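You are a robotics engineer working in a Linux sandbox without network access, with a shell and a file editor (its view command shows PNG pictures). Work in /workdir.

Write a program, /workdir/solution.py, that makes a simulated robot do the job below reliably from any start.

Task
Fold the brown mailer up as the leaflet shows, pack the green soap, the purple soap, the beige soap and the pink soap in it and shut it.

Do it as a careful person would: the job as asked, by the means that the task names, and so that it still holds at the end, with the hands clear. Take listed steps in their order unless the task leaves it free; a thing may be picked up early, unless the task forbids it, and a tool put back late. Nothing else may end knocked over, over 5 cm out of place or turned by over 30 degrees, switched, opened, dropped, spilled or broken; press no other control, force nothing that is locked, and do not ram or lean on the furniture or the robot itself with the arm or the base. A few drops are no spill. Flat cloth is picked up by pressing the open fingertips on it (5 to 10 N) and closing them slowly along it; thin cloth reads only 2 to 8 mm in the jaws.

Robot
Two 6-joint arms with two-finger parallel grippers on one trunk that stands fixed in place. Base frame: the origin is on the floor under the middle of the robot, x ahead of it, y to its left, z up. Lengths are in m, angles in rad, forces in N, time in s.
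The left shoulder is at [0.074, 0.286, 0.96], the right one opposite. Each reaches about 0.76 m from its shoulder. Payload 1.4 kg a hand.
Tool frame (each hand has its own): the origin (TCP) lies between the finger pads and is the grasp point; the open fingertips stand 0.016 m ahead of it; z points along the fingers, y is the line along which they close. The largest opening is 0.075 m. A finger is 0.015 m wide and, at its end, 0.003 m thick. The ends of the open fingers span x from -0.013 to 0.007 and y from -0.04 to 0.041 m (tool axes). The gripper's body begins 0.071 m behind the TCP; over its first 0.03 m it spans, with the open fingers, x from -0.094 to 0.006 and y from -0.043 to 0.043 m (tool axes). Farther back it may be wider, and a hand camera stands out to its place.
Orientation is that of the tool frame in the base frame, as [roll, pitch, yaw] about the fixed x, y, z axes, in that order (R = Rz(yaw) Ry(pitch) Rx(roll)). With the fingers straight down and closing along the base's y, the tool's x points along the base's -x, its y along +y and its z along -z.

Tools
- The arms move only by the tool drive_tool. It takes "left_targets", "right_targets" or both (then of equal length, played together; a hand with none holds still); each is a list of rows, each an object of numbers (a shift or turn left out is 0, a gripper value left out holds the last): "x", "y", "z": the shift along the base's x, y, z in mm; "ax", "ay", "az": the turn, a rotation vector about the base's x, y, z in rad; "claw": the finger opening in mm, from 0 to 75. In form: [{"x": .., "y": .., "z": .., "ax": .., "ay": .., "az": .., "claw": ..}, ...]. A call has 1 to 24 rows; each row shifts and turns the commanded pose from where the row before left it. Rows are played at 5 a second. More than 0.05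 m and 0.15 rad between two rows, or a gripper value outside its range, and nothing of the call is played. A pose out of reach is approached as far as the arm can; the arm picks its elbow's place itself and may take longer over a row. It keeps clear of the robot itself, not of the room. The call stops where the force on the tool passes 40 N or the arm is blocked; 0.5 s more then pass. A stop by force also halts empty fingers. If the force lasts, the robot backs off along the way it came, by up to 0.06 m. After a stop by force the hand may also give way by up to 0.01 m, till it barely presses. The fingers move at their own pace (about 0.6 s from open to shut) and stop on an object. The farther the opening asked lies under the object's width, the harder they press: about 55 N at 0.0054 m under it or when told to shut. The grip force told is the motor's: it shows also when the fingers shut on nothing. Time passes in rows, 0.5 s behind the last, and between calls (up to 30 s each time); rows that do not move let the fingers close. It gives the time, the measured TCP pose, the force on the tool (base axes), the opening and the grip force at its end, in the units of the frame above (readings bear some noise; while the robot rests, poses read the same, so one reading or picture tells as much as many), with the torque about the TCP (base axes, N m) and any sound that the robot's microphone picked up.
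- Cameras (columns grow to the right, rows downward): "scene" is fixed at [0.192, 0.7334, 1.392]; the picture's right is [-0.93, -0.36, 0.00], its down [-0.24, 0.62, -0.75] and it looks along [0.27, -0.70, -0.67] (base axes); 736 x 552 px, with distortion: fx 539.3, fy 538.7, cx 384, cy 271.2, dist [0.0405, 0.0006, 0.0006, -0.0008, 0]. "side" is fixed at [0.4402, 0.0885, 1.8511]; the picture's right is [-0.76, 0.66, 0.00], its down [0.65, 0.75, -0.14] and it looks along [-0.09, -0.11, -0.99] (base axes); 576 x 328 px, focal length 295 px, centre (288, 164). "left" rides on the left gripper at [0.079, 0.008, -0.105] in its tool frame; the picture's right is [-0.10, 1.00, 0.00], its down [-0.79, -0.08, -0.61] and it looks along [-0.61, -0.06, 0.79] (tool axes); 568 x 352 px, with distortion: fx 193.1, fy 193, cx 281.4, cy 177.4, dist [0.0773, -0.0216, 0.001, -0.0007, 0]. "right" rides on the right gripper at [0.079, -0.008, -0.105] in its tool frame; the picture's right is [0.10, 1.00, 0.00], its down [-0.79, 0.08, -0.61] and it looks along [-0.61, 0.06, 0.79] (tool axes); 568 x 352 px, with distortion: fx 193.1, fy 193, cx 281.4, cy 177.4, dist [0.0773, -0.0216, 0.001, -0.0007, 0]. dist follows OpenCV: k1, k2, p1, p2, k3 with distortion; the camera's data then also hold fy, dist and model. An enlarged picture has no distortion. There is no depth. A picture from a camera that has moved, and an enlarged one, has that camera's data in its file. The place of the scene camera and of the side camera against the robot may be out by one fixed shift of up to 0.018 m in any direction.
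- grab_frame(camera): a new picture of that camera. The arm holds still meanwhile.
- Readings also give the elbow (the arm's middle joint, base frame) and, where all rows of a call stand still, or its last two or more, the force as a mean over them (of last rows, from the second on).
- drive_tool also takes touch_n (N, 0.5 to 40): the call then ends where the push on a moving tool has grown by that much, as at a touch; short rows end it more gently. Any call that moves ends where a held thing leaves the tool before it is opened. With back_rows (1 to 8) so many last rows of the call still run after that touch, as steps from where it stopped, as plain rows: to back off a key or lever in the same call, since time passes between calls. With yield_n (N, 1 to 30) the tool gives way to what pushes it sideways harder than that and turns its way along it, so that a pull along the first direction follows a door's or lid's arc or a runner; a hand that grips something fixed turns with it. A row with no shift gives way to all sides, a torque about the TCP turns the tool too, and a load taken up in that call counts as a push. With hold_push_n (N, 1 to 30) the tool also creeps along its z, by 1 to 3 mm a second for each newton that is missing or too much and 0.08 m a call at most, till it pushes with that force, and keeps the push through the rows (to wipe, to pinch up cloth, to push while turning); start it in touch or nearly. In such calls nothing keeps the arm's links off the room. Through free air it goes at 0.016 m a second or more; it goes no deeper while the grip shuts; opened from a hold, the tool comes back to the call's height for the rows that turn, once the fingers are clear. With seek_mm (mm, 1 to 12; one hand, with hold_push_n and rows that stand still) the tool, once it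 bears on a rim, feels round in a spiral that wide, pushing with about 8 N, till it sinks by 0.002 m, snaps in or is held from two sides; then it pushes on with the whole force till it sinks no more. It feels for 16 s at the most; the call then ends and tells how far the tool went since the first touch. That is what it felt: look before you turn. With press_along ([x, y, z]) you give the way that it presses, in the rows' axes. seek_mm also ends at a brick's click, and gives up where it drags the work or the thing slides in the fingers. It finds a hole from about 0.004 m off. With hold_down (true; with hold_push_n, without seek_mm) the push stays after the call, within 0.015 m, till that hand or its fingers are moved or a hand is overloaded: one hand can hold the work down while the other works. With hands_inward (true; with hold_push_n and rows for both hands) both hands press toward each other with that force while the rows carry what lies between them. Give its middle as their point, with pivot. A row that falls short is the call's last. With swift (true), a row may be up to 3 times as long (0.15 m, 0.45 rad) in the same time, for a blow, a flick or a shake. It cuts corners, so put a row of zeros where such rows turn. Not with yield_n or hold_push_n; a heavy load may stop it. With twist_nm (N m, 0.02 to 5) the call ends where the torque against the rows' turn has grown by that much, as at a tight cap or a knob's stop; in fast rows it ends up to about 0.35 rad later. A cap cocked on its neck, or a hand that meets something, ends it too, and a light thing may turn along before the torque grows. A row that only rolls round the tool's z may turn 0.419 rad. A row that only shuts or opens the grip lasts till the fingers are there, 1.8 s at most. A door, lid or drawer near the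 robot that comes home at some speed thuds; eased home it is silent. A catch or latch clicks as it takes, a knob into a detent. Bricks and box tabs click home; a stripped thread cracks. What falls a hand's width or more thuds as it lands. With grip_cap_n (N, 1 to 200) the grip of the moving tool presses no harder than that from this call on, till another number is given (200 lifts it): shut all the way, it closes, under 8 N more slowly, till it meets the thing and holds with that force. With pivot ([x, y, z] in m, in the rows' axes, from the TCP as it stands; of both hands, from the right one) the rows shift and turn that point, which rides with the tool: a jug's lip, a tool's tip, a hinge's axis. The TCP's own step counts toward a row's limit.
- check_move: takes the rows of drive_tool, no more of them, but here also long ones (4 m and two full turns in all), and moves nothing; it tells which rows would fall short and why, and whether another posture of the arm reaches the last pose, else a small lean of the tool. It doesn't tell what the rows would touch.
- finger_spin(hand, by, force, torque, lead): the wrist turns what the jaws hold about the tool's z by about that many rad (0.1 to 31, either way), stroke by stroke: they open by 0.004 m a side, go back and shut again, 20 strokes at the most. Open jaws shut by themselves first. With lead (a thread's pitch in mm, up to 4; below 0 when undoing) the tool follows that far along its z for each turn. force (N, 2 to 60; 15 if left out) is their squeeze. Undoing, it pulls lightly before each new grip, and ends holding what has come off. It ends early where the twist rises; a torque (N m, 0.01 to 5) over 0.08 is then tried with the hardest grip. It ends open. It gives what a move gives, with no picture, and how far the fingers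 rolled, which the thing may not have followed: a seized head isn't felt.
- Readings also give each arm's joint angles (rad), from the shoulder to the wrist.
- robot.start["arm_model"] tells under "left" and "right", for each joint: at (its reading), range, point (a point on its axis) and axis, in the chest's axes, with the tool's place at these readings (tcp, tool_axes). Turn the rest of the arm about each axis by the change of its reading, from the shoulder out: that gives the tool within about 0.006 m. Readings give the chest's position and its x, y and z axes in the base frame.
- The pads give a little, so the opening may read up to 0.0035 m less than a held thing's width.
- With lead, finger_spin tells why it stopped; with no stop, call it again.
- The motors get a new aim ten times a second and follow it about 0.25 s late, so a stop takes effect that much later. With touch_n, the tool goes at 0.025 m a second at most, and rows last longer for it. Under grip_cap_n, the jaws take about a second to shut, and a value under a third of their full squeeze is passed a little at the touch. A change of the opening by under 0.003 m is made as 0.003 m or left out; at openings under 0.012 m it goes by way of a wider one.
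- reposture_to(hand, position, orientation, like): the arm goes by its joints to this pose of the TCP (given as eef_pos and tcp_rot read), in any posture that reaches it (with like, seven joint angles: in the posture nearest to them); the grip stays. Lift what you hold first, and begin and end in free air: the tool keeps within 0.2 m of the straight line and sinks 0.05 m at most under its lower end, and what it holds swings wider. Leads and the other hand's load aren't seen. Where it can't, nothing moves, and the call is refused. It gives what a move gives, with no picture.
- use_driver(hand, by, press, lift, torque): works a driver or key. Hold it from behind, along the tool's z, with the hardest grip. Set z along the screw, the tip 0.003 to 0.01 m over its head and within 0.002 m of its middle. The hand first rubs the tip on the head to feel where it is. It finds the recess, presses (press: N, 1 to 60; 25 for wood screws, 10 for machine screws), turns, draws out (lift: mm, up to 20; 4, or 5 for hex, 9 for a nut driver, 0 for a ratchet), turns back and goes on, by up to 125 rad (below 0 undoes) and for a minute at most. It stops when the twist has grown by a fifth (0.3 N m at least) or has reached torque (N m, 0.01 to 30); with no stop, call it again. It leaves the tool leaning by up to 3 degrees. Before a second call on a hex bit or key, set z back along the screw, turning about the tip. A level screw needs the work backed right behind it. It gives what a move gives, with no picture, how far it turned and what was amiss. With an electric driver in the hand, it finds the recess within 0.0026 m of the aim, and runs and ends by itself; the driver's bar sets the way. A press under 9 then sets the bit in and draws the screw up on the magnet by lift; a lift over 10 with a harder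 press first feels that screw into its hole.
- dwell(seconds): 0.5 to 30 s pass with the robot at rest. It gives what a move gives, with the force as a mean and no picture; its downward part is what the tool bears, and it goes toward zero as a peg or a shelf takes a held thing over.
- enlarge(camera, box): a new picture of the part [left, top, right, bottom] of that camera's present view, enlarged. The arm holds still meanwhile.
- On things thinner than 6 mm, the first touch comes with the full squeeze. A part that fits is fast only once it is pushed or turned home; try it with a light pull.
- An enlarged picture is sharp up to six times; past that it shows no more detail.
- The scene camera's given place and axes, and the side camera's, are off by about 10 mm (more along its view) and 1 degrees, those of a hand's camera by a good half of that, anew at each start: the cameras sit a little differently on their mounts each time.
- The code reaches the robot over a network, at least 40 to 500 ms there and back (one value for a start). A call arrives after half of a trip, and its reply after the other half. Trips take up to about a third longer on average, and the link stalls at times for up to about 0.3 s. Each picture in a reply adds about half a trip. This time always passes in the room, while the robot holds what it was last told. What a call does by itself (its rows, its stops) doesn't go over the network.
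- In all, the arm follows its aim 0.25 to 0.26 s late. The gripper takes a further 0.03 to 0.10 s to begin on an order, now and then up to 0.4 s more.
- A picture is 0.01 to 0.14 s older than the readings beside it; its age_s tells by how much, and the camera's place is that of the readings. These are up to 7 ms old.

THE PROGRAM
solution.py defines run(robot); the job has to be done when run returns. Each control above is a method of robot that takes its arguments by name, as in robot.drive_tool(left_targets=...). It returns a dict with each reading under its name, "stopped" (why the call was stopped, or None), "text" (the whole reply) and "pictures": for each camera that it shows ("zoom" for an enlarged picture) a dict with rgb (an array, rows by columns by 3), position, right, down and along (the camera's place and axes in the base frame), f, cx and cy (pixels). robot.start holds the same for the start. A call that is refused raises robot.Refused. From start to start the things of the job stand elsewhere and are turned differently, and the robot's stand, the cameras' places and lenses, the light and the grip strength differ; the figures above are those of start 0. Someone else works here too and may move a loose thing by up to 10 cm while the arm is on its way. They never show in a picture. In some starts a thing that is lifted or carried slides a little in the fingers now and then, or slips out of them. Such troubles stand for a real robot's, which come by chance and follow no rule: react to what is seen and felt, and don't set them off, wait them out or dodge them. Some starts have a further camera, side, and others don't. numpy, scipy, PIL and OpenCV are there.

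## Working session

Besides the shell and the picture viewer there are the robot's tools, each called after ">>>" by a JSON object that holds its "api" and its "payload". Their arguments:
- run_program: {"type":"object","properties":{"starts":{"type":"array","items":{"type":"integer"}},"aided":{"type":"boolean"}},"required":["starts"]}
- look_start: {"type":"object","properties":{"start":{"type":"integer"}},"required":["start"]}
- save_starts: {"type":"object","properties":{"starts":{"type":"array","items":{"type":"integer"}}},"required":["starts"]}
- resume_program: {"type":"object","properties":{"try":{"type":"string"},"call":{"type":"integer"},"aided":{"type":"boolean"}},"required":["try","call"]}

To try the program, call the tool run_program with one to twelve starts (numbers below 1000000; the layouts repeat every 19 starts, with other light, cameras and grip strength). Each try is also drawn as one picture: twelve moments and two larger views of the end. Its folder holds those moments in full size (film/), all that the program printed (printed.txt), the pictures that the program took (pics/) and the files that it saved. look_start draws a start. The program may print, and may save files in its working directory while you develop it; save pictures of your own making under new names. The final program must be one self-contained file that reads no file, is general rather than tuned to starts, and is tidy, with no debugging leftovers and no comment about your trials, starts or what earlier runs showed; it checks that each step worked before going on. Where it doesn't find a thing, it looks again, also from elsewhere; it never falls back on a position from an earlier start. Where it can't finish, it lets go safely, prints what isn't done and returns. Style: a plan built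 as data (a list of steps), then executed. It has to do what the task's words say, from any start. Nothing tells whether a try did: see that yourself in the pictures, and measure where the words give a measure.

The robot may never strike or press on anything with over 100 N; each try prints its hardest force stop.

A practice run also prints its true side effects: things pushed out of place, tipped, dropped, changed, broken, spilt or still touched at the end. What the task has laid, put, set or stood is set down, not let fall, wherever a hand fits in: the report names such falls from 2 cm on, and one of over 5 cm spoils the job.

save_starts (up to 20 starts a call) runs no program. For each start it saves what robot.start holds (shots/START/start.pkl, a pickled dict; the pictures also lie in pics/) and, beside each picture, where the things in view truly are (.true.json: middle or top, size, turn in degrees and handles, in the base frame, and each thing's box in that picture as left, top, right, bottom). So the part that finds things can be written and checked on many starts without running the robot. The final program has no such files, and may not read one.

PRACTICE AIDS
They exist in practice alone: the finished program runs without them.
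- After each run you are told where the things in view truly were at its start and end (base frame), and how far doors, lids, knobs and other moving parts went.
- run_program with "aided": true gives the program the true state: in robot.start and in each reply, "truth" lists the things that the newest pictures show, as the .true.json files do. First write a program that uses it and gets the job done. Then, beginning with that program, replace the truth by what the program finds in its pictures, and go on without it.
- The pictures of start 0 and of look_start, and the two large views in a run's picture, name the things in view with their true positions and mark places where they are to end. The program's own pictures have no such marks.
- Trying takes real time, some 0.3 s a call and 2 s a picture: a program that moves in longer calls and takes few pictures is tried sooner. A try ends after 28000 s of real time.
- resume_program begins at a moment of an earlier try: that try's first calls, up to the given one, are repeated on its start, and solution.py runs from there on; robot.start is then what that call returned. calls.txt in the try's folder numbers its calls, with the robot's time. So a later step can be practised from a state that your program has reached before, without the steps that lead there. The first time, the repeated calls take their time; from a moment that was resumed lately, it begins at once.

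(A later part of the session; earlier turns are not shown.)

>>> {"api": "run_program", "payload": {"starts": [0,1,2,5,10,11,13,16], "aided": true}}

```text
start 0: the program ran to its end; ended at 1820 s after 1160 calls; force stops 0; side effects: none; picture: runs/081_start0/film.png
truly, at the start (base frame, m): brown mailer middle [0.339, 0.204, 0.741], turned -64.0 degrees; green soap middle [0.52, -0.24, 0.754], turned 100.0 degrees; brown mailer inside top [0.342, 0.206, 0.742], turned -64.0 degrees; purple soap middle [0.5, -0.164, 0.754], turned 103.0 degrees; beige soap middle [0.45, -0.258, 0.754], turned 106.0 degrees; pink soap middle [0.43, -0.182, 0.754], turned 109.0 degrees; brown mailer right front ear middle [0.314, 0.071, 0.741], turned to -0.0 degrees (shut 90.0, open 0.0); brown mailer front wall middle [0.265, 0.168, 0.741], turned to 0.0 degrees (shut 90.0, open 0.0); brown mailer right outer wall middle [0.388, 0.102, 0.741], turned to -0.0 degrees (shut 90.0, open 0.0); brown mailer right wall top middle [0.401, 0.076, 0.741], turned to 0.0 degrees (shut 90.0, open 0.0); brown mailer right inner wall middle [0.414, 0.05, 0.741], turned to 0.0 degrees (shut 90.0, open 0.0); brown mailer left front ear middle [0.218, 0.266, 0.741], turned to -0.0 degrees (shut 90.0, open 0.0); brown mailer right back ear middle [0.459, 0.142, 0.741], turned to 0.0 degrees (shut 90.0, open 0.0); brown mailer back wall middle [0.413, 0.24, 0.741], turned to -0.0 degrees (shut 90.0, open 0.0); brown mailer left outer wall middle [0.289, 0.306, 0.741], turned to -0.0 degrees (shut 90.0, open 0.0); brown mailer left wall top middle [0.276, 0.332, 0.741], turned to 0.0 degrees (shut 90.0, open 0.0)
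truly, at the end (base frame, m): brown mailer middle [0.312, 0.034, 0.741], turned -73.0 degrees; green soap middle [0.325, 0.072, 0.752], turned 107.0 degrees; brown mailer inside top [0.316, 0.035, 0.742], turned -73.0 degrees; purple soap middle [0.346, 0.01, 0.752], turned 107.0 degrees; beige soap middle [0.288, 0.055, 0.752], turned 108.0 degrees; pink soap middle [0.309, -0.006, 0.752], turned 107.0 degrees; brown mailer left lid wing middle [0.322, 0.119, 0.849], turned to 86.6 degrees (shut 90.0, open 0.0); green soap tray middle [0.475, -0.211, 0.745], turned 105.0 degrees; pink face cloth middle [0.61, 0.644, 0.758], its own corners [[0.585, 0.66, 0.743], [0.484, 0.636, 0.745], [0.524, 0.619, 0.763], [0.68, 0.566, 0.743]], 36% lying open; brown mailer left wall top middle [0.288, 0.115, 0.794], turned to 84.6 degrees (shut 90.0, open 0.0); brown mailer left back ear middle [0.318, 0.124, 0.766], turned to 89.5 degrees (shut 90.0, open 0.0); brown mailer left outer wall middle [0.287, 0.118, 0.768], turned to 89.5 degrees (shut 90.0, open 0.0); brown mailer left inner wall middle [0.289, 0.112, 0.769], turned to 94.6 degrees (shut 90.0, open 0.0); brown mailer left front ear middle [0.258, 0.106, 0.766], turned to 89.5 degrees (shut 90.0, open 0.0); brown mailer tuck flap middle [0.351, 0.046, 0.924], turned to 21.1 degrees (shut 90.0, open 0.0); brown mailer lid middle [0.362, 0.049, 0.849], turned to 1.4 degrees (shut 90.0, open 0.0)
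truly, parts that move: brown mailer right front ear turns from 90 (shut) to 0 (open) degrees: -0 at the start, -20.9 to 153.1 on the way, 89.5 at the end; brown mailer front wall turns from 90 (shut) to 0 (open) degrees: 0 at the start, 0 to 144.9 on the way, 90 at the end; brown mailer right outer wall turns from 90 (shut) to 0 (open) degrees: -0 at the start, -0 to 90.5 on the way, 89.5 at the end; brown mailer right wall top turns from 90 (shut) to 0 (open) degrees: 0 at the start, -0.2 to 99 on the way, 84.7 at the end; brown mailer right inner wall turns from 90 (shut) to 0 (open) degrees: 0 at the start, -0.1 to 99.7 on the way, 94.5 at the end; brown mailer left front ear turns from 90 (shut) to 0 (open) degrees: -0 at the start, -20.6 to 149.2 on the way, 89.5 at the end; brown mailer right back ear turns from 90 (shut) to 0 (open) degrees: 0 at the start, 0 to 144.5 on the way, 89.5 at the end; brown mailer back wall turns from 90 (shut) to 0 (open) degrees: -0 at the start, -0 to 91.5 on the way, 91.3 at the end
FAIL t1820 real3437  0 1pbb 2 3cpb 4pb 5hct 6b 7b 8b 9b 10i 11r 12i 13r 14ct 15t 16t!!!! 17t 18cb 19b 20bbcbb!b

start 1: the program ran to its end; ended at 970 s after 498 calls; force stops 0; side effects: none; picture: runs/081_start1/film.png
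truly, at the start (base frame, m): brown mailer middle [0.437, 0.117, 0.741], turned -19.0 degrees; green soap middle [0.524, -0.123, 0.754], turned -177.0 degrees; brown mailer inside top [0.439, 0.121, 0.742], turned -19.0 degrees; purple soap middle [0.447, -0.133, 0.754], turned -174.0 degrees; beige soap middle [0.533, -0.194, 0.754], turned -171.0 degrees; pink soap middle [0.456, -0.204, 0.754], turned -168.0 degrees; brown mailer left front ear middle [0.308, 0.077, 0.741], turned to -0.0 degrees (shut 90.0, open 0.0); brown mailer left wall top middle [0.303, 0.164, 0.741], turned to 0.0 degrees (shut 90.0, open 0.0); brown mailer left inner wall middle [0.276, 0.174, 0.741], turned to 0.0 degrees (shut 90.0, open 0.0); brown mailer left outer wall middle [0.33, 0.155, 0.741], turned to -0.0 degrees (shut 90.0, open 0.0); brown mailer front wall middle [0.41, 0.04, 0.741], turned to 0.0 degrees (shut 90.0, open 0.0); brown mailer left back ear middle [0.362, 0.23, 0.741], turned to 0.0 degrees (shut 90.0, open 0.0); brown mailer back wall middle [0.465, 0.195, 0.741], turned to -0.0 degrees (shut 90.0, open 0.0); brown mailer right front ear middle [0.513, 0.005, 0.741], turned to -0.0 degrees (shut 90.0, open 0.0); brown mailer left lid wing middle [0.401, 0.305, 0.741], turned to 0.0 degrees (shut 90.0, open 0.0); brown mailer right outer wall middle [0.545, 0.08, 0.741], turned to -0.0 degrees (shut 90.0, open 0.0)
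truly, at the end (base frame, m): brown mailer middle [0.385, 0.119, 0.741], turned -100.0 degrees; green soap middle [0.524, -0.123, 0.754], turned -177.0 degrees; brown mailer inside top [0.389, 0.118, 0.742], turned -100.0 degrees; purple soap middle [0.447, -0.133, 0.754], turned -174.0 degrees; beige soap middle [0.533, -0.194, 0.754], turned -171.0 degrees; pink soap middle [0.456, -0.204, 0.754], turned -168.0 degrees; brown mailer left inner wall middle [0.415, 0.288, 0.742], turned to -0.0 degrees (shut 90.0, open 0.0); brown mailer left wall top middle [0.41, 0.259, 0.742], turned to -0.0 degrees (shut 90.0, open 0.0); brown mailer left front ear middle [0.367, 0.213, 0.768], turned to 77.3 degrees (shut 90.0, open 0.0); brown mailer left outer wall middle [0.405, 0.231, 0.741], turned to 0.5 degrees (shut 90.0, open 0.0); brown mailer left back ear middle [0.46, 0.193, 0.776], turned to 86.1 degrees (shut 90.0, open 0.0); brown mailer left lid wing middle [0.543, 0.189, 0.808], turned to 0.3 degrees (shut 90.0, open 0.0); brown mailer front wall middle [0.328, 0.129, 0.767], turned to 85.1 degrees (shut 90.0, open 0.0); green soap tray middle [0.49, -0.163, 0.745], turned -173.0 degrees; brown mailer back wall middle [0.461, 0.106, 0.757], turned to 37.7 degrees (shut 90.0, open 0.0); pink face cloth middle [0.66, 0.694, 0.758], its own corners [[0.635, 0.71, 0.743], [0.534, 0.686, 0.745], [0.574, 0.669, 0.763], [0.73, 0.616, 0.743]], 36% lying open
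truly, parts that move: brown mailer left front ear turns from 90 (shut) to 0 (open) degrees: -0 at the start, -16.6 to 150.3 on the way, 77.3 at the end; brown mailer left wall top turns from 90 (shut) to 0 (open) degrees: 0 at the start, 0 to 0 on the way, -0 at the end; brown mailer left inner wall turns from 90 (shut) to 0 (open) degrees: 0 at the start, 0 to 0 on the way, -0 at the end; brown mailer left outer wall turns from 90 (shut) to 0 (open) degrees: -0 at the start, -0 to 0.6 on the way, 0.5 at the end; brown mailer front wall turns from 90 (shut) to 0 (open) degrees: 0 at the start, 0 to 143.5 on the way, 85.1 at the end; brown mailer left back ear turns from 90 (shut) to 0 (open) degrees: 0 at the start, 0 to 147.8 on the way, 86.1 at the end; brown mailer back wall turns from 90 (shut) to 0 (open) degrees: -0 at the start, -0 to 80.8 on the way, 37.7 at the end; brown mailer right front ear turns from 90 (shut) to 0 (open) degrees: -0 at the start, -17 to 146.3 on the way, 86.2 at the end
FAIL t970 real1633  0 1pppb 2 3cpb 4pb 5h 6b 7b 8bb!

start 2: the program ran to its end; ended at 532 s after 247 calls; force stops 0; side effects: none; picture: runs/081_start2/film.png
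truly, at the start (base frame, m): brown mailer middle [0.356, 0.137, 0.741], turned -114.0 degrees; green soap middle [0.367, -0.236, 0.754], turned -153.0 degrees; brown mailer inside top [0.359, 0.136, 0.742], turned -114.0 degrees; purple soap middle [0.301, -0.276, 0.754], turned -150.0 degrees; beige soap middle [0.405, -0.297, 0.754], turned -147.0 degrees; pink soap middle [0.338, -0.338, 0.754], turned -144.0 degrees; brown mailer right wall top middle [0.298, 0.007, 0.741], turned to 0.0 degrees (shut 90.0, open 0.0); brown mailer right inner wall middle [0.286, -0.019, 0.741], turned to 0.0 degrees (shut 90.0, open 0.0); brown mailer right outer wall middle [0.31, 0.034, 0.741], turned to -0.0 degrees (shut 90.0, open 0.0); brown mailer right front ear middle [0.237, 0.071, 0.741], turned to -0.0 degrees (shut 90.0, open 0.0); brown mailer right back ear middle [0.386, 0.005, 0.741], turned to 0.0 degrees (shut 90.0, open 0.0); brown mailer front wall middle [0.281, 0.171, 0.741], turned to 0.0 degrees (shut 90.0, open 0.0); green soap tray middle [0.353, -0.287, 0.745], turned -148.0 degrees; brown mailer back wall middle [0.431, 0.104, 0.741], turned to -0.0 degrees (shut 90.0, open 0.0); brown mailer right lid wing middle [0.468, -0.018, 0.741], turned to 0.0 degrees (shut 90.0, open 0.0); brown mailer lid middle [0.505, 0.071, 0.741], turned to -0.0 degrees (shut 90.0, open 0.0)
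truly, at the end (base frame, m): brown mailer middle [0.359, 0.14, 0.762], turned -115.0 degrees; green soap middle [0.367, -0.236, 0.754], turned -153.0 degrees; brown mailer inside top [0.363, 0.138, 0.761], turned -115.0 degrees; purple soap middle [0.301, -0.276, 0.754], turned -150.0 degrees; beige soap middle [0.405, -0.297, 0.754], turned -147.0 degrees; pink soap middle [0.338, -0.338, 0.754], turned -144.0 degrees; brown mailer left front ear middle [0.36, 0.259, 0.807], turned to -1.0 degrees (shut 90.0, open 0.0); brown mailer left inner wall middle [0.431, 0.295, 0.762], turned to -0.0 degrees (shut 90.0, open 0.0); green soap tray middle [0.353, -0.287, 0.745], turned -148.0 degrees; brown mailer left wall top middle [0.419, 0.269, 0.762], turned to -0.0 degrees (shut 90.0, open 0.0); brown mailer left outer wall middle [0.407, 0.243, 0.762], turned to 0.3 degrees (shut 90.0, open 0.0); brown mailer front wall middle [0.314, 0.161, 0.808], turned to 76.2 degrees (shut 90.0, open 0.0); pink face cloth middle [0.61, 0.594, 0.758], its own corners [[0.585, 0.61, 0.743], [0.484, 0.586, 0.745], [0.524, 0.569, 0.763], [0.68, 0.516, 0.743]], 36% lying open; brown mailer left back ear middle [0.465, 0.185, 0.766], turned to 85.8 degrees (shut 90.0, open 0.0); brown mailer left lid wing middle [0.546, 0.159, 0.741], turned to 0.1 degrees (shut 90.0, open 0.0); brown mailer back wall middle [0.43, 0.107, 0.741], turned to 21.1 degrees (shut 90.0, open 0.0)
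truly, parts that move: brown mailer right wall top turns from 90 (shut) to 0 (open) degrees: 0 at the start, 0 to 0 on the way, -0 at the end; brown mailer right inner wall turns from 90 (shut) to 0 (open) degrees: 0 at the start, 0 to 0 on the way, -0 at the end; brown mailer right outer wall turns from 90 (shut) to 0 (open) degrees: -0 at the start, -0 to 0.2 on the way, 0.2 at the end; brown mailer right front ear turns from 90 (shut) to 0 (open) degrees: -0 at the start, -1.3 to -0 on the way, -1.2 at the end; brown mailer right back ear turns from 90 (shut) to 0 (open) degrees: 0 at the start, 0 to 143.7 on the way, 85 at the end; brown mailer front wall turns from 90 (shut) to 0 (open) degrees: 0 at the start, 0 to 136 on the way, 76.2 at the end; brown mailer back wall turns from 90 (shut) to 0 (open) degrees: -0 at the start, -0.2 to 47.9 on the way, 21.1 at the end; brown mailer right lid wing turns from 90 (shut) to 0 (open) degrees: 0 at the start, 0 to 0.1 on the way, 0.1 at the end
FAIL t532 real1074  0 1pb 2 3pb 4pb 5h!!!!

start 5: the program ran to its end; ended at 1446 s after 654 calls; force stops 0; side effects: none; picture: runs/081_start5/film.png
truly, at the start (base frame, m): brown mailer middle [0.437, 0.179, 0.741], turned -96.0 degrees; green soap middle [0.427, -0.162, 0.754], turned -24.0 degrees; brown mailer inside top [0.441, 0.179, 0.742], turned -96.0 degrees; purple soap middle [0.5, -0.188, 0.754], turned -21.0 degrees; beige soap middle [0.451, -0.094, 0.754], turned -18.0 degrees; pink soap middle [0.524, -0.12, 0.754], turned -15.0 degrees; green soap tray middle [0.475, -0.141, 0.745], turned -20.0 degrees; brown mailer front wall middle [0.355, 0.187, 0.741], turned to 0.0 degrees (shut 90.0, open 0.0); brown mailer right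 front ear middle [0.346, 0.079, 0.741], turned to -0.0 degrees (shut 90.0, open 0.0); brown mailer right inner wall middle [0.421, 0.009, 0.741], turned to 0.0 degrees (shut 90.0, open 0.0); brown mailer left front ear middle [0.367, 0.295, 0.741], turned to -0.0 degrees (shut 90.0, open 0.0); brown mailer right outer wall middle [0.426, 0.066, 0.741], turned to -0.0 degrees (shut 90.0, open 0.0); brown mailer right wall top middle [0.423, 0.037, 0.741], turned to 0.0 degrees (shut 90.0, open 0.0); brown mailer left outer wall middle [0.448, 0.292, 0.741], turned to -0.0 degrees (shut 90.0, open 0.0); brown mailer left wall top middle [0.451, 0.321, 0.741], turned to 0.0 degrees (shut 90.0, open 0.0); brown mailer back wall middle [0.519, 0.171, 0.741], turned to -0.0 degrees (shut 90.0, open 0.0)
truly, at the end (base frame, m): brown mailer middle [0.423, 0.108, 0.781], turned -69.0 degrees; green soap middle [0.427, -0.162, 0.754], turned -24.0 degrees; brown mailer inside top [0.427, 0.11, 0.779], turned -69.0 degrees; purple soap middle [0.5, -0.188, 0.754], turned -21.0 degrees; beige soap middle [0.451, -0.094, 0.754], turned -18.0 degrees; pink soap middle [0.524, -0.12, 0.754], turned -15.0 degrees; brown mailer left inner wall middle [0.415, 0.257, 0.826], turned to 1.2 degrees (shut 90.0, open 0.0); brown mailer left wall top middle [0.407, 0.235, 0.81], turned to 1.2 degrees (shut 90.0, open 0.0); brown mailer left outer wall middle [0.399, 0.211, 0.795], turned to 48.4 degrees (shut 90.0, open 0.0); brown mailer left front ear middle [0.388, 0.188, 0.823], turned to 83.5 degrees (shut 90.0, open 0.0); brown mailer left back ear middle [0.453, 0.211, 0.766], turned to 87.5 degrees (shut 90.0, open 0.0); brown mailer left lid wing middle [0.528, 0.251, 0.741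], turned to 0.2 degrees (shut 90.0, open 0.0); brown mailer front wall middle [0.402, 0.101, 0.84], turned to 86.3 degrees (shut 90.0, open 0.0); green soap tray middle [0.475, -0.141, 0.745], turned -20.0 degrees; brown mailer back wall middle [0.485, 0.132, 0.741], turned to 45.2 degrees (shut 90.0, open 0.0); brown mailer lid middle [0.561, 0.161, 0.741], turned to 0.1 degrees (shut 90.0, open 0.0)
truly, parts that move: brown mailer front wall turns from 90 (shut) to 0 (open) degrees: 0 at the start, 0 to 155 on the way, 86.3 at the end; brown mailer right front ear turns from 90 (shut) to 0 (open) degrees: -0 at the start, -56.6 to 139.2 on the way, 84 at the end; brown mailer right inner wall turns from 90 (shut) to 0 (open) degrees: 0 at the start, -1.9 to 12.9 on the way, 1.5 at the end; brown mailer left front ear turns from 90 (shut) to 0 (open) degrees: -0 at the start, -56.3 to 147 on the way, 83.5 at the end; brown mailer right outer wall turns from 90 (shut) to 0 (open) degrees: -0 at the start, -1 to 90.5 on the way, 50.9 at the end; brown mailer right wall top turns from 90 (shut) to 0 (open) degrees: 0 at the start, -1.7 to 98.6 on the way, 58.1 at the end; brown mailer left outer wall turns from 90 (shut) to 0 (open) degrees: -0 at the start, -0 to 89.5 on the way, 48.4 at the end; brown mailer left wall top turns from 90 (shut) to 0 (open) degrees: 0 at the start, 0 to 14.5 on the way, 1.2 at the end
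FAIL t1445 real2517  0 1pbb 2 3pb 4pb 5ctt 6b 7cb 8bb 9cb 10ci 11!!!!!!!

start 10: the program ran to its end; ended at 872 s after 439 calls; force stops 0; side effects: none; picture: runs/081_start10/film.png
truly, at the start (base frame, m): brown mailer middle [0.428, 0.243, 0.741], turned -56.0 degrees; green soap middle [0.436, -0.173, 0.754], turned -24.0 degrees; brown mailer inside top [0.431, 0.245, 0.742], turned -56.0 degrees; purple soap middle [0.51, -0.198, 0.754], turned -21.0 degrees; beige soap middle [0.46, -0.105, 0.754], turned -18.0 degrees; pink soap middle [0.533, -0.13, 0.754], turned -15.0 degrees; brown mailer front wall middle [0.359, 0.197, 0.741], turned to 0.0 degrees (shut 90.0, open 0.0); brown mailer left front ear middle [0.3, 0.288, 0.741], turned to -0.0 degrees (shut 90.0, open 0.0); brown mailer right front ear middle [0.421, 0.108, 0.741], turned to -0.0 degrees (shut 90.0, open 0.0); brown mailer left outer wall middle [0.365, 0.337, 0.741], turned to -0.0 degrees (shut 90.0, open 0.0); brown mailer right outer wall middle [0.491, 0.149, 0.741], turned to -0.0 degrees (shut 90.0, open 0.0); brown mailer left wall top middle [0.348, 0.362, 0.741], turned to 0.0 degrees (shut 90.0, open 0.0); brown mailer back wall middle [0.496, 0.289, 0.741], turned to -0.0 degrees (shut 90.0, open 0.0); brown mailer right wall top middle [0.507, 0.125, 0.741], turned to 0.0 degrees (shut 90.0, open 0.0); brown mailer left inner wall middle [0.333, 0.385, 0.741], turned to 0.0 degrees (shut 90.0, open 0.0); brown mailer left back ear middle [0.435, 0.379, 0.741], turned to 0.0 degrees (shut 90.0, open 0.0)
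truly, at the end (base frame, m): brown mailer middle [0.393, 0.173, 0.741], turned -99.0 degrees; green soap middle [0.436, -0.173, 0.754], turned -24.0 degrees; brown mailer inside top [0.397, 0.172, 0.742], turned -99.0 degrees; purple soap middle [0.51, -0.198, 0.754], turned -21.0 degrees; beige soap middle [0.46, -0.105, 0.754], turned -18.0 degrees; pink soap middle [0.533, -0.13, 0.754], turned -15.0 degrees; brown mailer left inner wall middle [0.418, 0.342, 0.742], turned to -0.0 degrees (shut 90.0, open 0.0); brown mailer left wall top middle [0.414, 0.314, 0.742], turned to -0.0 degrees (shut 90.0, open 0.0); brown mailer left front ear middle [0.373, 0.266, 0.768], turned to 78.3 degrees (shut 90.0, open 0.0); brown mailer left outer wall middle [0.41, 0.285, 0.742], turned to 0.6 degrees (shut 90.0, open 0.0); brown mailer left back ear middle [0.466, 0.25, 0.776], turned to 83.9 degrees (shut 90.0, open 0.0); brown mailer left lid wing middle [0.548, 0.247, 0.809], turned to 0.1 degrees (shut 90.0, open 0.0); brown mailer front wall middle [0.335, 0.182, 0.767], turned to 86.0 degrees (shut 90.0, open 0.0); brown mailer back wall middle [0.469, 0.161, 0.758], turned to 38.2 degrees (shut 90.0, open 0.0); brown mailer lid middle [0.532, 0.152, 0.808], turned to -0.2 degrees (shut 90.0, open 0.0); green soap tray middle [0.485, -0.152, 0.745], turned -19.0 degrees
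truly, parts that move: brown mailer front wall turns from 90 (shut) to 0 (open) degrees: 0 at the start, 0 to 144.3 on the way, 86 at the end; brown mailer left front ear turns from 90 (shut) to 0 (open) degrees: -0 at the start, -19 to 149.6 on the way, 78.3 at the end; brown mailer right front ear turns from 90 (shut) to 0 (open) degrees: -0 at the start, -19.3 to 145.2 on the way, 85.3 at the end; brown mailer left outer wall turns from 90 (shut) to 0 (open) degrees: -0 at the start, -0 to 1 on the way, 0.6 at the end; brown mailer right outer wall turns from 90 (shut) to 0 (open) degrees: -0 at the start, -0.4 to 5.3 on the way, 0.2 at the end; brown mailer left wall top turns from 90 (shut) to 0 (open) degrees: 0 at the start, 0 to 0 on the way, -0 at the end; brown mailer back wall turns from 90 (shut) to 0 (open) degrees: -0 at the start, -0.1 to 82.6 on the way, 38.2 at the end; brown mailer right wall top turns from 90 (shut) to 0 (open) degrees: 0 at the start, -1.4 to 8.2 on the way, 6.2 at the end
FAIL t872 real1437  0 1ppb 2 3cpb 4pb 5h 6b 7b 8b!

start 11: the program ran to its end; ended at 1900 s after 1092 calls; force stops 0; side effects: none; picture: runs/081_start11/film.png
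truly, at the start (base frame, m): brown mailer middle [0.373, 0.154, 0.741], turned -109.0 degrees; green soap middle [0.428, -0.239, 0.754], turned 149.0 degrees; brown mailer inside top [0.377, 0.152, 0.742], turned -109.0 degrees; purple soap middle [0.358, -0.204, 0.754], turned 152.0 degrees; beige soap middle [0.396, -0.303, 0.754], turned 155.0 degrees; pink soap middle [0.326, -0.269, 0.754], turned 158.0 degrees; green soap tray middle [0.377, -0.254, 0.745], turned 154.0 degrees; brown mailer right front ear middle [0.261, 0.077, 0.741], turned to -0.0 degrees (shut 90.0, open 0.0); brown mailer right wall top middle [0.327, 0.019, 0.741], turned to 0.0 degrees (shut 90.0, open 0.0); brown mailer right inner wall middle [0.318, -0.008, 0.741], turned to 0.0 degrees (shut 90.0, open 0.0); brown mailer right outer wall middle [0.337, 0.046, 0.741], turned to -0.0 degrees (shut 90.0, open 0.0); brown mailer right back ear middle [0.415, 0.024, 0.741], turned to 0.0 degrees (shut 90.0, open 0.0); brown mailer front wall middle [0.295, 0.18, 0.741], turned to 0.0 degrees (shut 90.0, open 0.0); brown mailer back wall middle [0.451, 0.127, 0.741], turned to -0.0 degrees (shut 90.0, open 0.0); brown mailer right lid wing middle [0.498, 0.009, 0.741], turned to 0.0 degrees (shut 90.0, open 0.0); brown mailer left front ear middle [0.332, 0.283, 0.741], turned to -0.0 degrees (shut 90.0, open 0.0)
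truly, at the end (base frame, m): brown mailer middle [0.412, 0.074, 0.741], turned -34.0 degrees; green soap middle [0.397, 0.111, 0.752], turned 145.0 degrees; purple soap middle [0.452, 0.078, 0.752], turned 146.0 degrees; beige soap middle [0.375, 0.077, 0.752], turned 146.0 degrees; pink soap middle [0.428, 0.045, 0.752], turned 146.0 degrees; green soap tray middle [0.377, -0.254, 0.745], turned 154.0 degrees; pink face cloth middle [0.61, 0.594, 0.758], its own corners [[0.585, 0.61, 0.743], [0.484, 0.586, 0.745], [0.524, 0.569, 0.763], [0.68, 0.516, 0.743]], 36% lying open; brown mailer left back ear middle [0.359, 0.147, 0.766], turned to 89.5 degrees (shut 90.0, open 0.0); brown mailer left wall top middle [0.342, 0.121, 0.794], turned to 86.3 degrees (shut 90.0, open 0.0); brown mailer left outer wall middle [0.339, 0.123, 0.768], turned to 89.5 degrees (shut 90.0, open 0.0); brown mailer left inner wall middle [0.344, 0.119, 0.768], turned to 92.9 degrees (shut 90.0, open 0.0); brown mailer left lid wing middle [0.347, 0.117, 0.772], turned to 88.8 degrees (shut 90.0, open 0.0); brown mailer back wall middle [0.443, 0.121, 0.768], turned to 90.8 degrees (shut 90.0, open 0.0); brown mailer left front ear middle [0.324, 0.095, 0.766], turned to 89.5 degrees (shut 90.0, open 0.0); brown mailer lid middle [0.412, 0.075, 0.792], turned to 91.4 degrees (shut 90.0, open 0.0)
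truly, parts that move: brown mailer right front ear turns from 90 (shut) to 0 (open) degrees: -0 at the start, -14 to 145.6 on the way, 89.5 at the end; brown mailer right wall top turns from 90 (shut) to 0 (open) degrees: 0 at the start, 0 to 100.2 on the way, 89.6 at the end; brown mailer right inner wall turns from 90 (shut) to 0 (open) degrees: 0 at the start, 0 to 97.6 on the way, 89.6 at the end; brown mailer right outer wall turns from 90 (shut) to 0 (open) degrees: -0 at the start, -0 to 90.5 on the way, 89.5 at the end; brown mailer right back ear turns from 90 (shut) to 0 (open) degrees: 0 at the start, 0 to 147.4 on the way, 89.5 at the end; brown mailer front wall turns from 90 (shut) to 0 (open) degrees: 0 at the start, 0 to 142.7 on the way, 89.4 at the end; brown mailer back wall turns from 90 (shut) to 0 (open) degrees: -0 at the start, -0 to 91.4 on the way, 90.8 at the end; brown mailer right lid wing turns from 90 (shut) to 0 (open) degrees: 0 at the start, 0 to 147.6 on the way, 88.8 at the end
OK t1900 real3498  0 1ppb 2 3pb 4pb 5h 6cb 7b 8b 9b 10i 11r 12i 13r 14ct 15t 16t!!! 17t 18cb 19b 20bcb 21cs 22t

start 13: the program ran to its end; ended at 1232 s after 644 calls; force stops 0; side effects: none; picture: runs/081_start13/film.png
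truly, at the start (base frame, m): brown mailer middle [0.482, 0.269, 0.741], turned -96.0 degrees; green soap middle [0.527, -0.05, 0.754], turned -55.0 degrees; brown mailer inside top [0.486, 0.268, 0.742], turned -96.0 degrees; purple soap middle [0.577, -0.11, 0.754], turned -52.0 degrees; beige soap middle [0.583, -0.004, 0.754], turned -49.0 degrees; pink soap middle [0.633, -0.064, 0.754], turned -46.0 degrees; brown mailer right front ear middle [0.39, 0.169, 0.741], turned to -0.0 degrees (shut 90.0, open 0.0); brown mailer front wall middle [0.401, 0.278, 0.741], turned to 0.0 degrees (shut 90.0, open 0.0); brown mailer right outer wall middle [0.47, 0.156, 0.741], turned to -0.0 degrees (shut 90.0, open 0.0); brown mailer right wall top middle [0.467, 0.127, 0.741], turned to 0.0 degrees (shut 90.0, open 0.0); brown mailer right inner wall middle [0.463, 0.098, 0.741], turned to 0.0 degrees (shut 90.0, open 0.0); brown mailer left front ear middle [0.414, 0.386, 0.741], turned to -0.0 degrees (shut 90.0, open 0.0); brown mailer right back ear middle [0.551, 0.151, 0.741], turned to 0.0 degrees (shut 90.0, open 0.0); brown mailer back wall middle [0.564, 0.259, 0.741], turned to -0.0 degrees (shut 90.0, open 0.0); brown mailer left outer wall middle [0.495, 0.381, 0.741], turned to -0.0 degrees (shut 90.0, open 0.0); brown mailer left wall top middle [0.498, 0.41, 0.741], turned to 0.0 degrees (shut 90.0, open 0.0)
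truly, at the end (base frame, m): brown mailer middle [0.449, 0.158, 0.769], turned -97.0 degrees; green soap middle [0.527, -0.05, 0.754], turned -55.0 degrees; brown mailer inside top [0.454, 0.157, 0.768], turned -97.0 degrees; purple soap middle [0.577, -0.11, 0.754], turned -52.0 degrees; beige soap middle [0.583, -0.004, 0.754], turned -49.0 degrees; pink soap middle [0.633, -0.064, 0.754], turned -46.0 degrees; brown mailer left inner wall middle [0.497, 0.295, 0.824], turned to 1.3 degrees (shut 90.0, open 0.0); brown mailer left wall top middle [0.484, 0.278, 0.805], turned to 1.2 degrees (shut 90.0, open 0.0); brown mailer left front ear middle [0.444, 0.245, 0.807], turned to 84.7 degrees (shut 90.0, open 0.0); brown mailer left outer wall middle [0.471, 0.26, 0.786], turned to 48.7 degrees (shut 90.0, open 0.0); brown mailer front wall middle [0.413, 0.162, 0.819], turned to 87.6 degrees (shut 90.0, open 0.0); brown mailer left back ear middle [0.526, 0.235, 0.771], turned to 86.3 degrees (shut 90.0, open 0.0); brown mailer left lid wing middle [0.614, 0.236, 0.768], turned to 0.1 degrees (shut 90.0, open 0.0); brown mailer back wall middle [0.524, 0.149, 0.748], turned to 43.7 degrees (shut 90.0, open 0.0); brown mailer right front ear middle [0.424, 0.074, 0.807], turned to 86.7 degrees (shut 90.0, open 0.0)
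truly, parts that move: brown mailer right front ear turns from 90 (shut) to 0 (open) degrees: -0 at the start, -34.4 to 147.4 on the way, 86.7 at the end; brown mailer front wall turns from 90 (shut) to 0 (open) degrees: 0 at the start, 0 to 149.7 on the way, 87.6 at the end; brown mailer right outer wall turns from 90 (shut) to 0 (open) degrees: -0 at the start, -0 to 90.5 on the way, 51.3 at the end; brown mailer right wall top turns from 90 (shut) to 0 (open) degrees: 0 at the start, -0.1 to 95.7 on the way, 54.7 at the end; brown mailer right inner wall turns from 90 (shut) to 0 (open) degrees: 0 at the start, -0.1 to 13.2 on the way, 1.5 at the end; brown mailer left front ear turns from 90 (shut) to 0 (open) degrees: -0 at the start, -34 to 147 on the way, 84.7 at the end; brown mailer right back ear turns from 90 (shut) to 0 (open) degrees: 0 at the start, 0 to 146.5 on the way, 87.2 at the end; brown mailer back wall turns from 90 (shut) to 0 (open) degrees: -0 at the start, -0 to 88.3 on the way, 43.7 at the end
FAIL t1232 real2011  0 1ppbb 2 3cpb 4pb 5ctct 6b 7b 8b 9b 10ci! 11!!!!!!!

start 16: the program ran to its end; ended at 2086 s after 1170 calls; force stops 0; side effects: none; picture: runs/081_start16/film.png
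truly, at the start (base frame, m): brown mailer middle [0.393, 0.167, 0.741], turned -75.0 degrees; green soap middle [0.449, -0.226, 0.754], turned -2.0 degrees; brown mailer inside top [0.397, 0.168, 0.742], turned -75.0 degrees; purple soap middle [0.527, -0.222, 0.754], turned 1.0 degrees; beige soap middle [0.446, -0.154, 0.754], turned 4.0 degrees; pink soap middle [0.524, -0.15, 0.754], turned 7.0 degrees; brown mailer right front ear middle [0.343, 0.041, 0.741], turned to -0.0 degrees (shut 90.0, open 0.0); brown mailer front wall middle [0.313, 0.146, 0.741], turned to 0.0 degrees (shut 90.0, open 0.0); brown mailer right outer wall middle [0.422, 0.058, 0.741], turned to -0.0 degrees (shut 90.0, open 0.0); brown mailer right wall top middle [0.43, 0.03, 0.741], turned to 0.0 degrees (shut 90.0, open 0.0); brown mailer left front ear middle [0.286, 0.251, 0.741], turned to -0.0 degrees (shut 90.0, open 0.0); brown mailer right inner wall middle [0.438, 0.002, 0.741], turned to 0.0 degrees (shut 90.0, open 0.0); brown mailer left outer wall middle [0.363, 0.277, 0.741], turned to -0.0 degrees (shut 90.0, open 0.0); brown mailer right back ear middle [0.499, 0.084, 0.741], turned to 0.0 degrees (shut 90.0, open 0.0); brown mailer back wall middle [0.472, 0.189, 0.741], turned to -0.0 degrees (shut 90.0, open 0.0); brown mailer left wall top middle [0.355, 0.305, 0.741], turned to 0.0 degrees (shut 90.0, open 0.0)
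truly, at the end (base frame, m): brown mailer middle [0.356, -0.022, 0.741], turned -38.0 degrees; green soap middle [0.345, 0.018, 0.752], turned -40.0 degrees; brown mailer inside top [0.359, -0.019, 0.742], turned -38.0 degrees; purple soap middle [0.401, -0.022, 0.752], turned -38.0 degrees; beige soap middle [0.319, -0.013, 0.752], turned -40.0 degrees; pink soap middle [0.373, -0.052, 0.752], turned -40.0 degrees; green soap tray middle [0.487, -0.189, 0.745], turned 3.0 degrees; brown mailer right front ear middle [0.403, -0.099, 0.766], turned to 89.5 degrees (shut 90.0, open 0.0); brown mailer left lid wing middle [0.316, 0.056, 0.85], turned to 81.3 degrees (shut 90.0, open 0.0); brown mailer right wall top middle [0.423, -0.074, 0.794], turned to 84.8 degrees (shut 90.0, open 0.0); brown mailer front wall middle [0.321, -0.066, 0.767], turned to 90.0 degrees (shut 90.0, open 0.0); pink face cloth middle [0.66, 0.694, 0.758], its own corners [[0.635, 0.711, 0.743], [0.534, 0.686, 0.745], [0.574, 0.669, 0.763], [0.73, 0.616, 0.743]], 36% lying open; brown mailer right outer wall middle [0.425, -0.076, 0.768], turned to 89.5 degrees (shut 90.0, open 0.0); brown mailer right inner wall middle [0.42, -0.072, 0.769], turned to 94.4 degrees (shut 90.0, open 0.0)
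truly, parts that move: brown mailer right front ear turns from 90 (shut) to 0 (open) degrees: -0 at the start, -10 to 152.1 on the way, 89.5 at the end; brown mailer front wall turns from 90 (shut) to 0 (open) degrees: 0 at the start, 0 to 140.7 on the way, 90 at the end; brown mailer right outer wall turns from 90 (shut) to 0 (open) degrees: -0 at the start, -0 to 90.5 on the way, 89.5 at the end; brown mailer right wall top turns from 90 (shut) to 0 (open) degrees: 0 at the start, 0 to 100 on the way, 84.8 at the end; brown mailer left front ear turns from 90 (shut) to 0 (open) degrees: -0 at the start, -9.8 to 146.4 on the way, 89.5 at the end; brown mailer right inner wall turns from 90 (shut) to 0 (open) degrees: 0 at the start, 0 to 103.5 on the way, 94.4 at the end; brown mailer left outer wall turns from 90 (shut) to 0 (open) degrees: -0 at the start, -0 to 90.5 on the way, 89.5 at the end; brown mailer right back ear turns from 90 (shut) to 0 (open) degrees: 0 at the start, 0 to 151.1 on the way, 89.5 at the end
FAIL t2086 real3928  0 1pbb 2 3pb 4pb 5h 6b 7b 8b 9cb 10ci 11r 12i 13r 14t 15t 16t 17ct 18cb 19b 20bcbbcbb
```

```bash
cd /workdir; cat /tmp/dry.txt | cut -c1-220; ls dev; wc -l dev/*.py solution.py; cat dev/step.sh
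```

```text
L1: 1Pb 2 3C(40,10,-49)Pb 4PB 5TT 6b 7B 8b 9C(42,6,-89)B 10s 11s 12S 13S 14c(42,8,-49)t 15t 16t 17t 18C(42,6,-89)b 19B 20B 21C(42,8,-39)S 22t ok
L2: 1PB 2 3Pb 4PB 5HC(42,6,-94)T 6b 7B 8b 9B 10s 11s 12S 13S 14c(42,8,-44)t 15t 16t 17t 18C(42,6,-84)b 19B 20B 21C(42,8,-34)S 22t ok
L3: 1Pb 2 3Pb 4C(40,18,-112)PB 5C(46,18,-52)TT 6b 7C(40,22,-102)B 8b 9B 10C(40,16,-82)s 11s 12S 13S 14t 15t 16C(42,14,-52)t 17t 18b 19C(42,14,-82)B 20B 21C(43,14,-52)S 22t ok
L5: 1Pb 2 3Pb 4PB 5C(40,18,-86)HTT 6b 7B 8b 9C(40,10,-86)B 10s 11s 12S 13S 14t 15t 16t 17t 18b 19B 20B 21C(44,8,-36)S 22t ok
L6: 1Pb 2 3C(46,24,-57)PC(48,10,33)B 4Pb 5TC(48,20,-47)T 6b 7C(46,16,-117)B 8b 9B 10c(44,14,-87)s 11s 12S 13S 14T 15C(48,14,-27)T 16T 17T 18C(44,10,-97)b 19B 20B 21C(46,12,-67)S 22t ok
L8: 1Pb 2 3C(42,7,-97)Pb 4PB 5c(38,5,-87)Ht 6b 7B 8b 9B 10c(42,5,-87)s 11s 12S 13S 14c(42,7,-47)t 15t 16t 17tt 18C(42,5,-87)b 19B 20B 21C(42,7,-37)S 22t ok
L9: 1Pb 2 3C(39,9,-99)Pb 4PB 5C(41,13,-89)HT 6b 7B 8b 9C(41,5,-89)B 10s 11s 12S 13S 14c(43,7,-49)t 15t 16t 17t 18C(41,5,-89)b 19B 20B 21C(43,7,-39)S 22t ok
L10: 1Pb 2 3C(37,12,-96)Pb 4PB 5HT 6b 7B 8b 9B 10C(41,10,-96)s 11s 12S 13S 14c(43,8,-46)t 15t 16t 17t 18C(41,6,-86)b 19B 20B 21C(43,8,-36)S 22t ok
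L11: 1PB 2 3c(39,5,-99)Pb 4PB 5 !{'again', "the hands can't get at it"} FAILED folding the back wall [ 39.3   5.4 -99. ]
L12: 1PB 2 3Pb 4PB 5hc(41,6,-92)HT 6b 7B 8b 9B 10s 11s 12S 13S 14tc(41,8,-42)t 15tt 16t 17t 18C(41,6,-92)b 19B 20B 21C(41,8,-32)S 22t ok
L15: 1PPb 2C(43,14,-95)b 3 4PB 5c(43,14,-75)HT 6b 7B 8b 9C(43,6,-85)B 10s 11s 12S 13S 14t 15t 16t 17t (153s) !{'no free way for the right hand'} FAILED packing the pink soap [ 42.7   5.7 -85. ]
L16: 1Pb 2 3Pb 4PB 5TTT 6b 7B 8b 9C(41,5,-85)B 10s 11s 12S 13S 14c(41,9,-45)t 15t 16t 17t 18C(41,5,-85)b 19B 20B 21C(41,9,-35)S 22t ok
L17: 1Pb 2 3C(43,10,-113)Pb 4PB 5c(41,14,-83)HT 6b 7B 8b 9C(41,6,-93)B 10s 11s 12S 13S 14t 15t 16t 17t 18b 19B 20B 21C(45,8,-43)S 22t ok
L18: 1Pb 2 3C(36,16,-78)Pb 4PB 5HT 6C(38,6,-98)b 7B 8b 9B 10s 11s 12S 13S 14c(40,10,-48)t (32s) 15t 16tt 17C(40,14,-48)tt 18C(40,6,-88)b 19B 20B 21C(40,10,-38)S 22t ok
L0: 1Pb 2 3C(36,8,-84)Pb 4PB 5Ht 6b 7B 8b 9B 10C(40,4,-84)s 11s 12S 13S 14C(42,8,-44)t 15t 16t 17t 18C(42,4,-84)b 19B 20B 21C(42,8,-34)S 22t ok
L4: 1PPb 2C(34,16,-64)b 3 4PB 5HTT 6b 7C(38,10,-124)B 8b 9B 10c(40,10,-84)s 11s 12S 13S 14c(42,8,-44)t 15t 16t 17t 18C(40,6,-74)b 19B 20B 21C(42,8,-34)S 22t ok
L7: 1Pb 2C(37,22,-33)Pb 3 4PB 5C(37,18,-23)T 6C(41,24,-53)b 7C(37,20,-133)B 8b 9C(41,20,-103)B 10 !{"the hands can't get at it", 'again'} FAILED creasing the top of the right wall [  40.6   19.8 -103. ]
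L13: 1Pb 2C(44,21,-86)Pb 3 4PB 5C(48,19,-26)TT 6C(46,15,-116)b 7B 8b 9B 10c(44,13,-76)s 11s 12S 13S 14t 15t 16C(44,13,-96)tC(46,11,-56)t 17tt 18b 19C(44,11,-86)B 20B 21C(46,11,-56)S 22t ok
L14: 1Pb 2 3C(34,13,-42)Pb 4PB 5HTT 6C(38,13,-62)b 7B 8b 9B (157s) !{'no free way for the left hand'} FAILED folding the left outer wall [ 38.2  12.8 -62. ]
arm.py
bench.py
blank.py
body.py
build.py
cam.py
debug.py
dry.py
dryall.sh
e0.py
e1.py
e2.py
e3.py
e4.py
ed.py
fake.py
kin.py
last.sh
leaflets.pkl
lib.py
maps.py
mk.sh
mont.py
moved.py
old
pack.py
pics.py
place.py
plan.py
plot.py
redo.py
show.py
skills.py
step.sh
table.py
track.py
   206 dev/arm.py
   298 dev/bench.py
   109 dev/blank.py
   143 dev/body.py
    12 dev/build.py
    59 dev/cam.py
   113 dev/debug.py
     3 dev/dry.py
    65 dev/e0.py
    46 dev/e1.py
    39 dev/e2.py
    32 dev/e3.py
    24 dev/e4.py
     9 dev/ed.py
    85 dev/fake.py
   166 dev/kin.py
    16 dev/lib.py
    24 dev/maps.py
    11 dev/mont.py
    12 dev/moved.py
   170 dev/pack.py
     6 dev/pics.py
   136 dev/place.py
    89 dev/plan.py
    10 dev/plot.py
    21 dev/redo.py
    40 dev/show.py
   487 dev/skills.py
   116 dev/table.py
   266 dev/track.py
  2362 solution.py
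  5175 total
#!/bin/bash
# step.sh run_start step [notes]
f=/workdir/runs/${1%_*}_start${1#*_}/log.txt
awk -v k=$2 '/^==/{p=($2==k)} p' $f | { [ -n "$3" ] && cat || grep -v " : "; } | sed 's/  */ /g; s/\[ /[/g; s/ real[0-9]* cpu[0-9]*.*//' | cut -c1-190
```

```bash
cd /workdir; cat dev/plan.py
```

```text
# ---------------------------------------------------------------- the plan

SQUARE, ASKEW = np.array([0.41, 0.05, -90 * DEG]), np.array([0.42, 0.08, -35 * DEG])
PACKING = np.array([0.42, 0.08, -45 * DEG])


class Step(NamedTuple):
    what: str
    done: Callable      # these two take the packer
    act: Callable
    tries: int = 5


def folding(name, least, station, *jobs, tries=5):
    """The step that works a crease till it rests at the angle least."""
    return Step(f"folding the {name}", lambda packer: packer.angle(name) >= least,
                lambda packer: packer.fold(station, *(functools.partial(job, packer, name) for job in jobs)), tries)


def raise_handle(packer):
    """The flat blank can only be dragged; a raised wall or ear lets the hands turn it, too."""
    jobs = [(job, name) for name in RIMS for job in (Packer.front_wall if "wall" in name else Packer.back_ear, Packer.pinch)]
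    packer.fold(None, *(functools.partial(job, packer, name) for job, name in jobs))


def creasing(side):
    return Step(f"creasing the top of the {side} wall", lambda packer: packer.angle(f"{side} wall top") + packer.angle(f"{side} inner wall") > 45,
                lambda packer: packer.fold(SQUARE + (0, 0, SIDES[side] * 8 * DEG), lambda: packer.iron(side)))


def rolling(side):
    return Step(f"rolling the {side} wall in", lambda packer: packer.rolled(side),
                lambda packer: packer.fold(SQUARE, lambda: packer.seat(side) or packer.roll(side)), 7)


def packing(name):
    return Step(f"packing the {name}", lambda packer: name in packer.packed, lambda packer: packer.pack(PACKING, name), 8)


PLAN = [
    Step("finding the mailer", lambda packer: packer.tray is not None, Packer.explore, 2),
    Step("raising a panel to hold the blank by", Packer.handles, raise_handle, 12),
    folding("front wall", 78, SQUARE, Packer.front_wall, Packer.pinch, tries=8),
    folding("right back ear", 66, SQUARE, Packer.back_ear, Packer.pinch, tries=8),
    folding("left back ear", 66, SQUARE, Packer.back_ear, Packer.pinch, tries=8),
    folding("back wall", 38, SQUARE, Packer.back_wall, Packer.held_back_wall),
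    folding("right front ear", 62, SQUARE, Packer.front_ear),
    folding("left front ear", 62, SQUARE, Packer.front_ear),
    folding("right outer wall", 35, SQUARE, Packer.outer_wall),
    folding("left outer wall", 35, SQUARE, Packer.outer_wall),
    creasing("right"),
    rolling("right"),
    creasing("left"),
    rolling("left"),
    *map(packing, SOAP_TINTS),
    folding("right wing", 78, SQUARE, Packer.wing),
    folding("left wing", 78, SQUARE, Packer.wing),
    folding("tuck flap", 50, SQUARE, Packer.flap),
    folding("lid", 38, ASKEW, Packer.lid),
    folding("lid", 85, ASKEW, Packer.tuck),
]


def carry_out(packer, step):
    """Try the step till it is seen to be done; after trouble, let go and look afresh."""
    shaken, packer.tried = False, {hand: [] for hand in HANDS}
    for _ in range(step.tries):
        try:
            if shaken:
                packer.recover()
            shaken = False
            if step.done(packer):
                return True
            step.act(packer)
        except (Trouble, packer.robot.Refused) as trouble:
            print(f"{step.what}: {trouble}")
            shaken = True
    return not shaken and step.done(packer)


def run(robot):
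    packer = Packer(robot)
    undone = list(PLAN)
    while undone and carry_out(packer, undone[0]):
        del undone[0]
    packer.retire()
    print("Not done: " + ", ".join(dict.fromkeys(step.what for step in undone)) if undone else "The mailer is packed and shut.")
```

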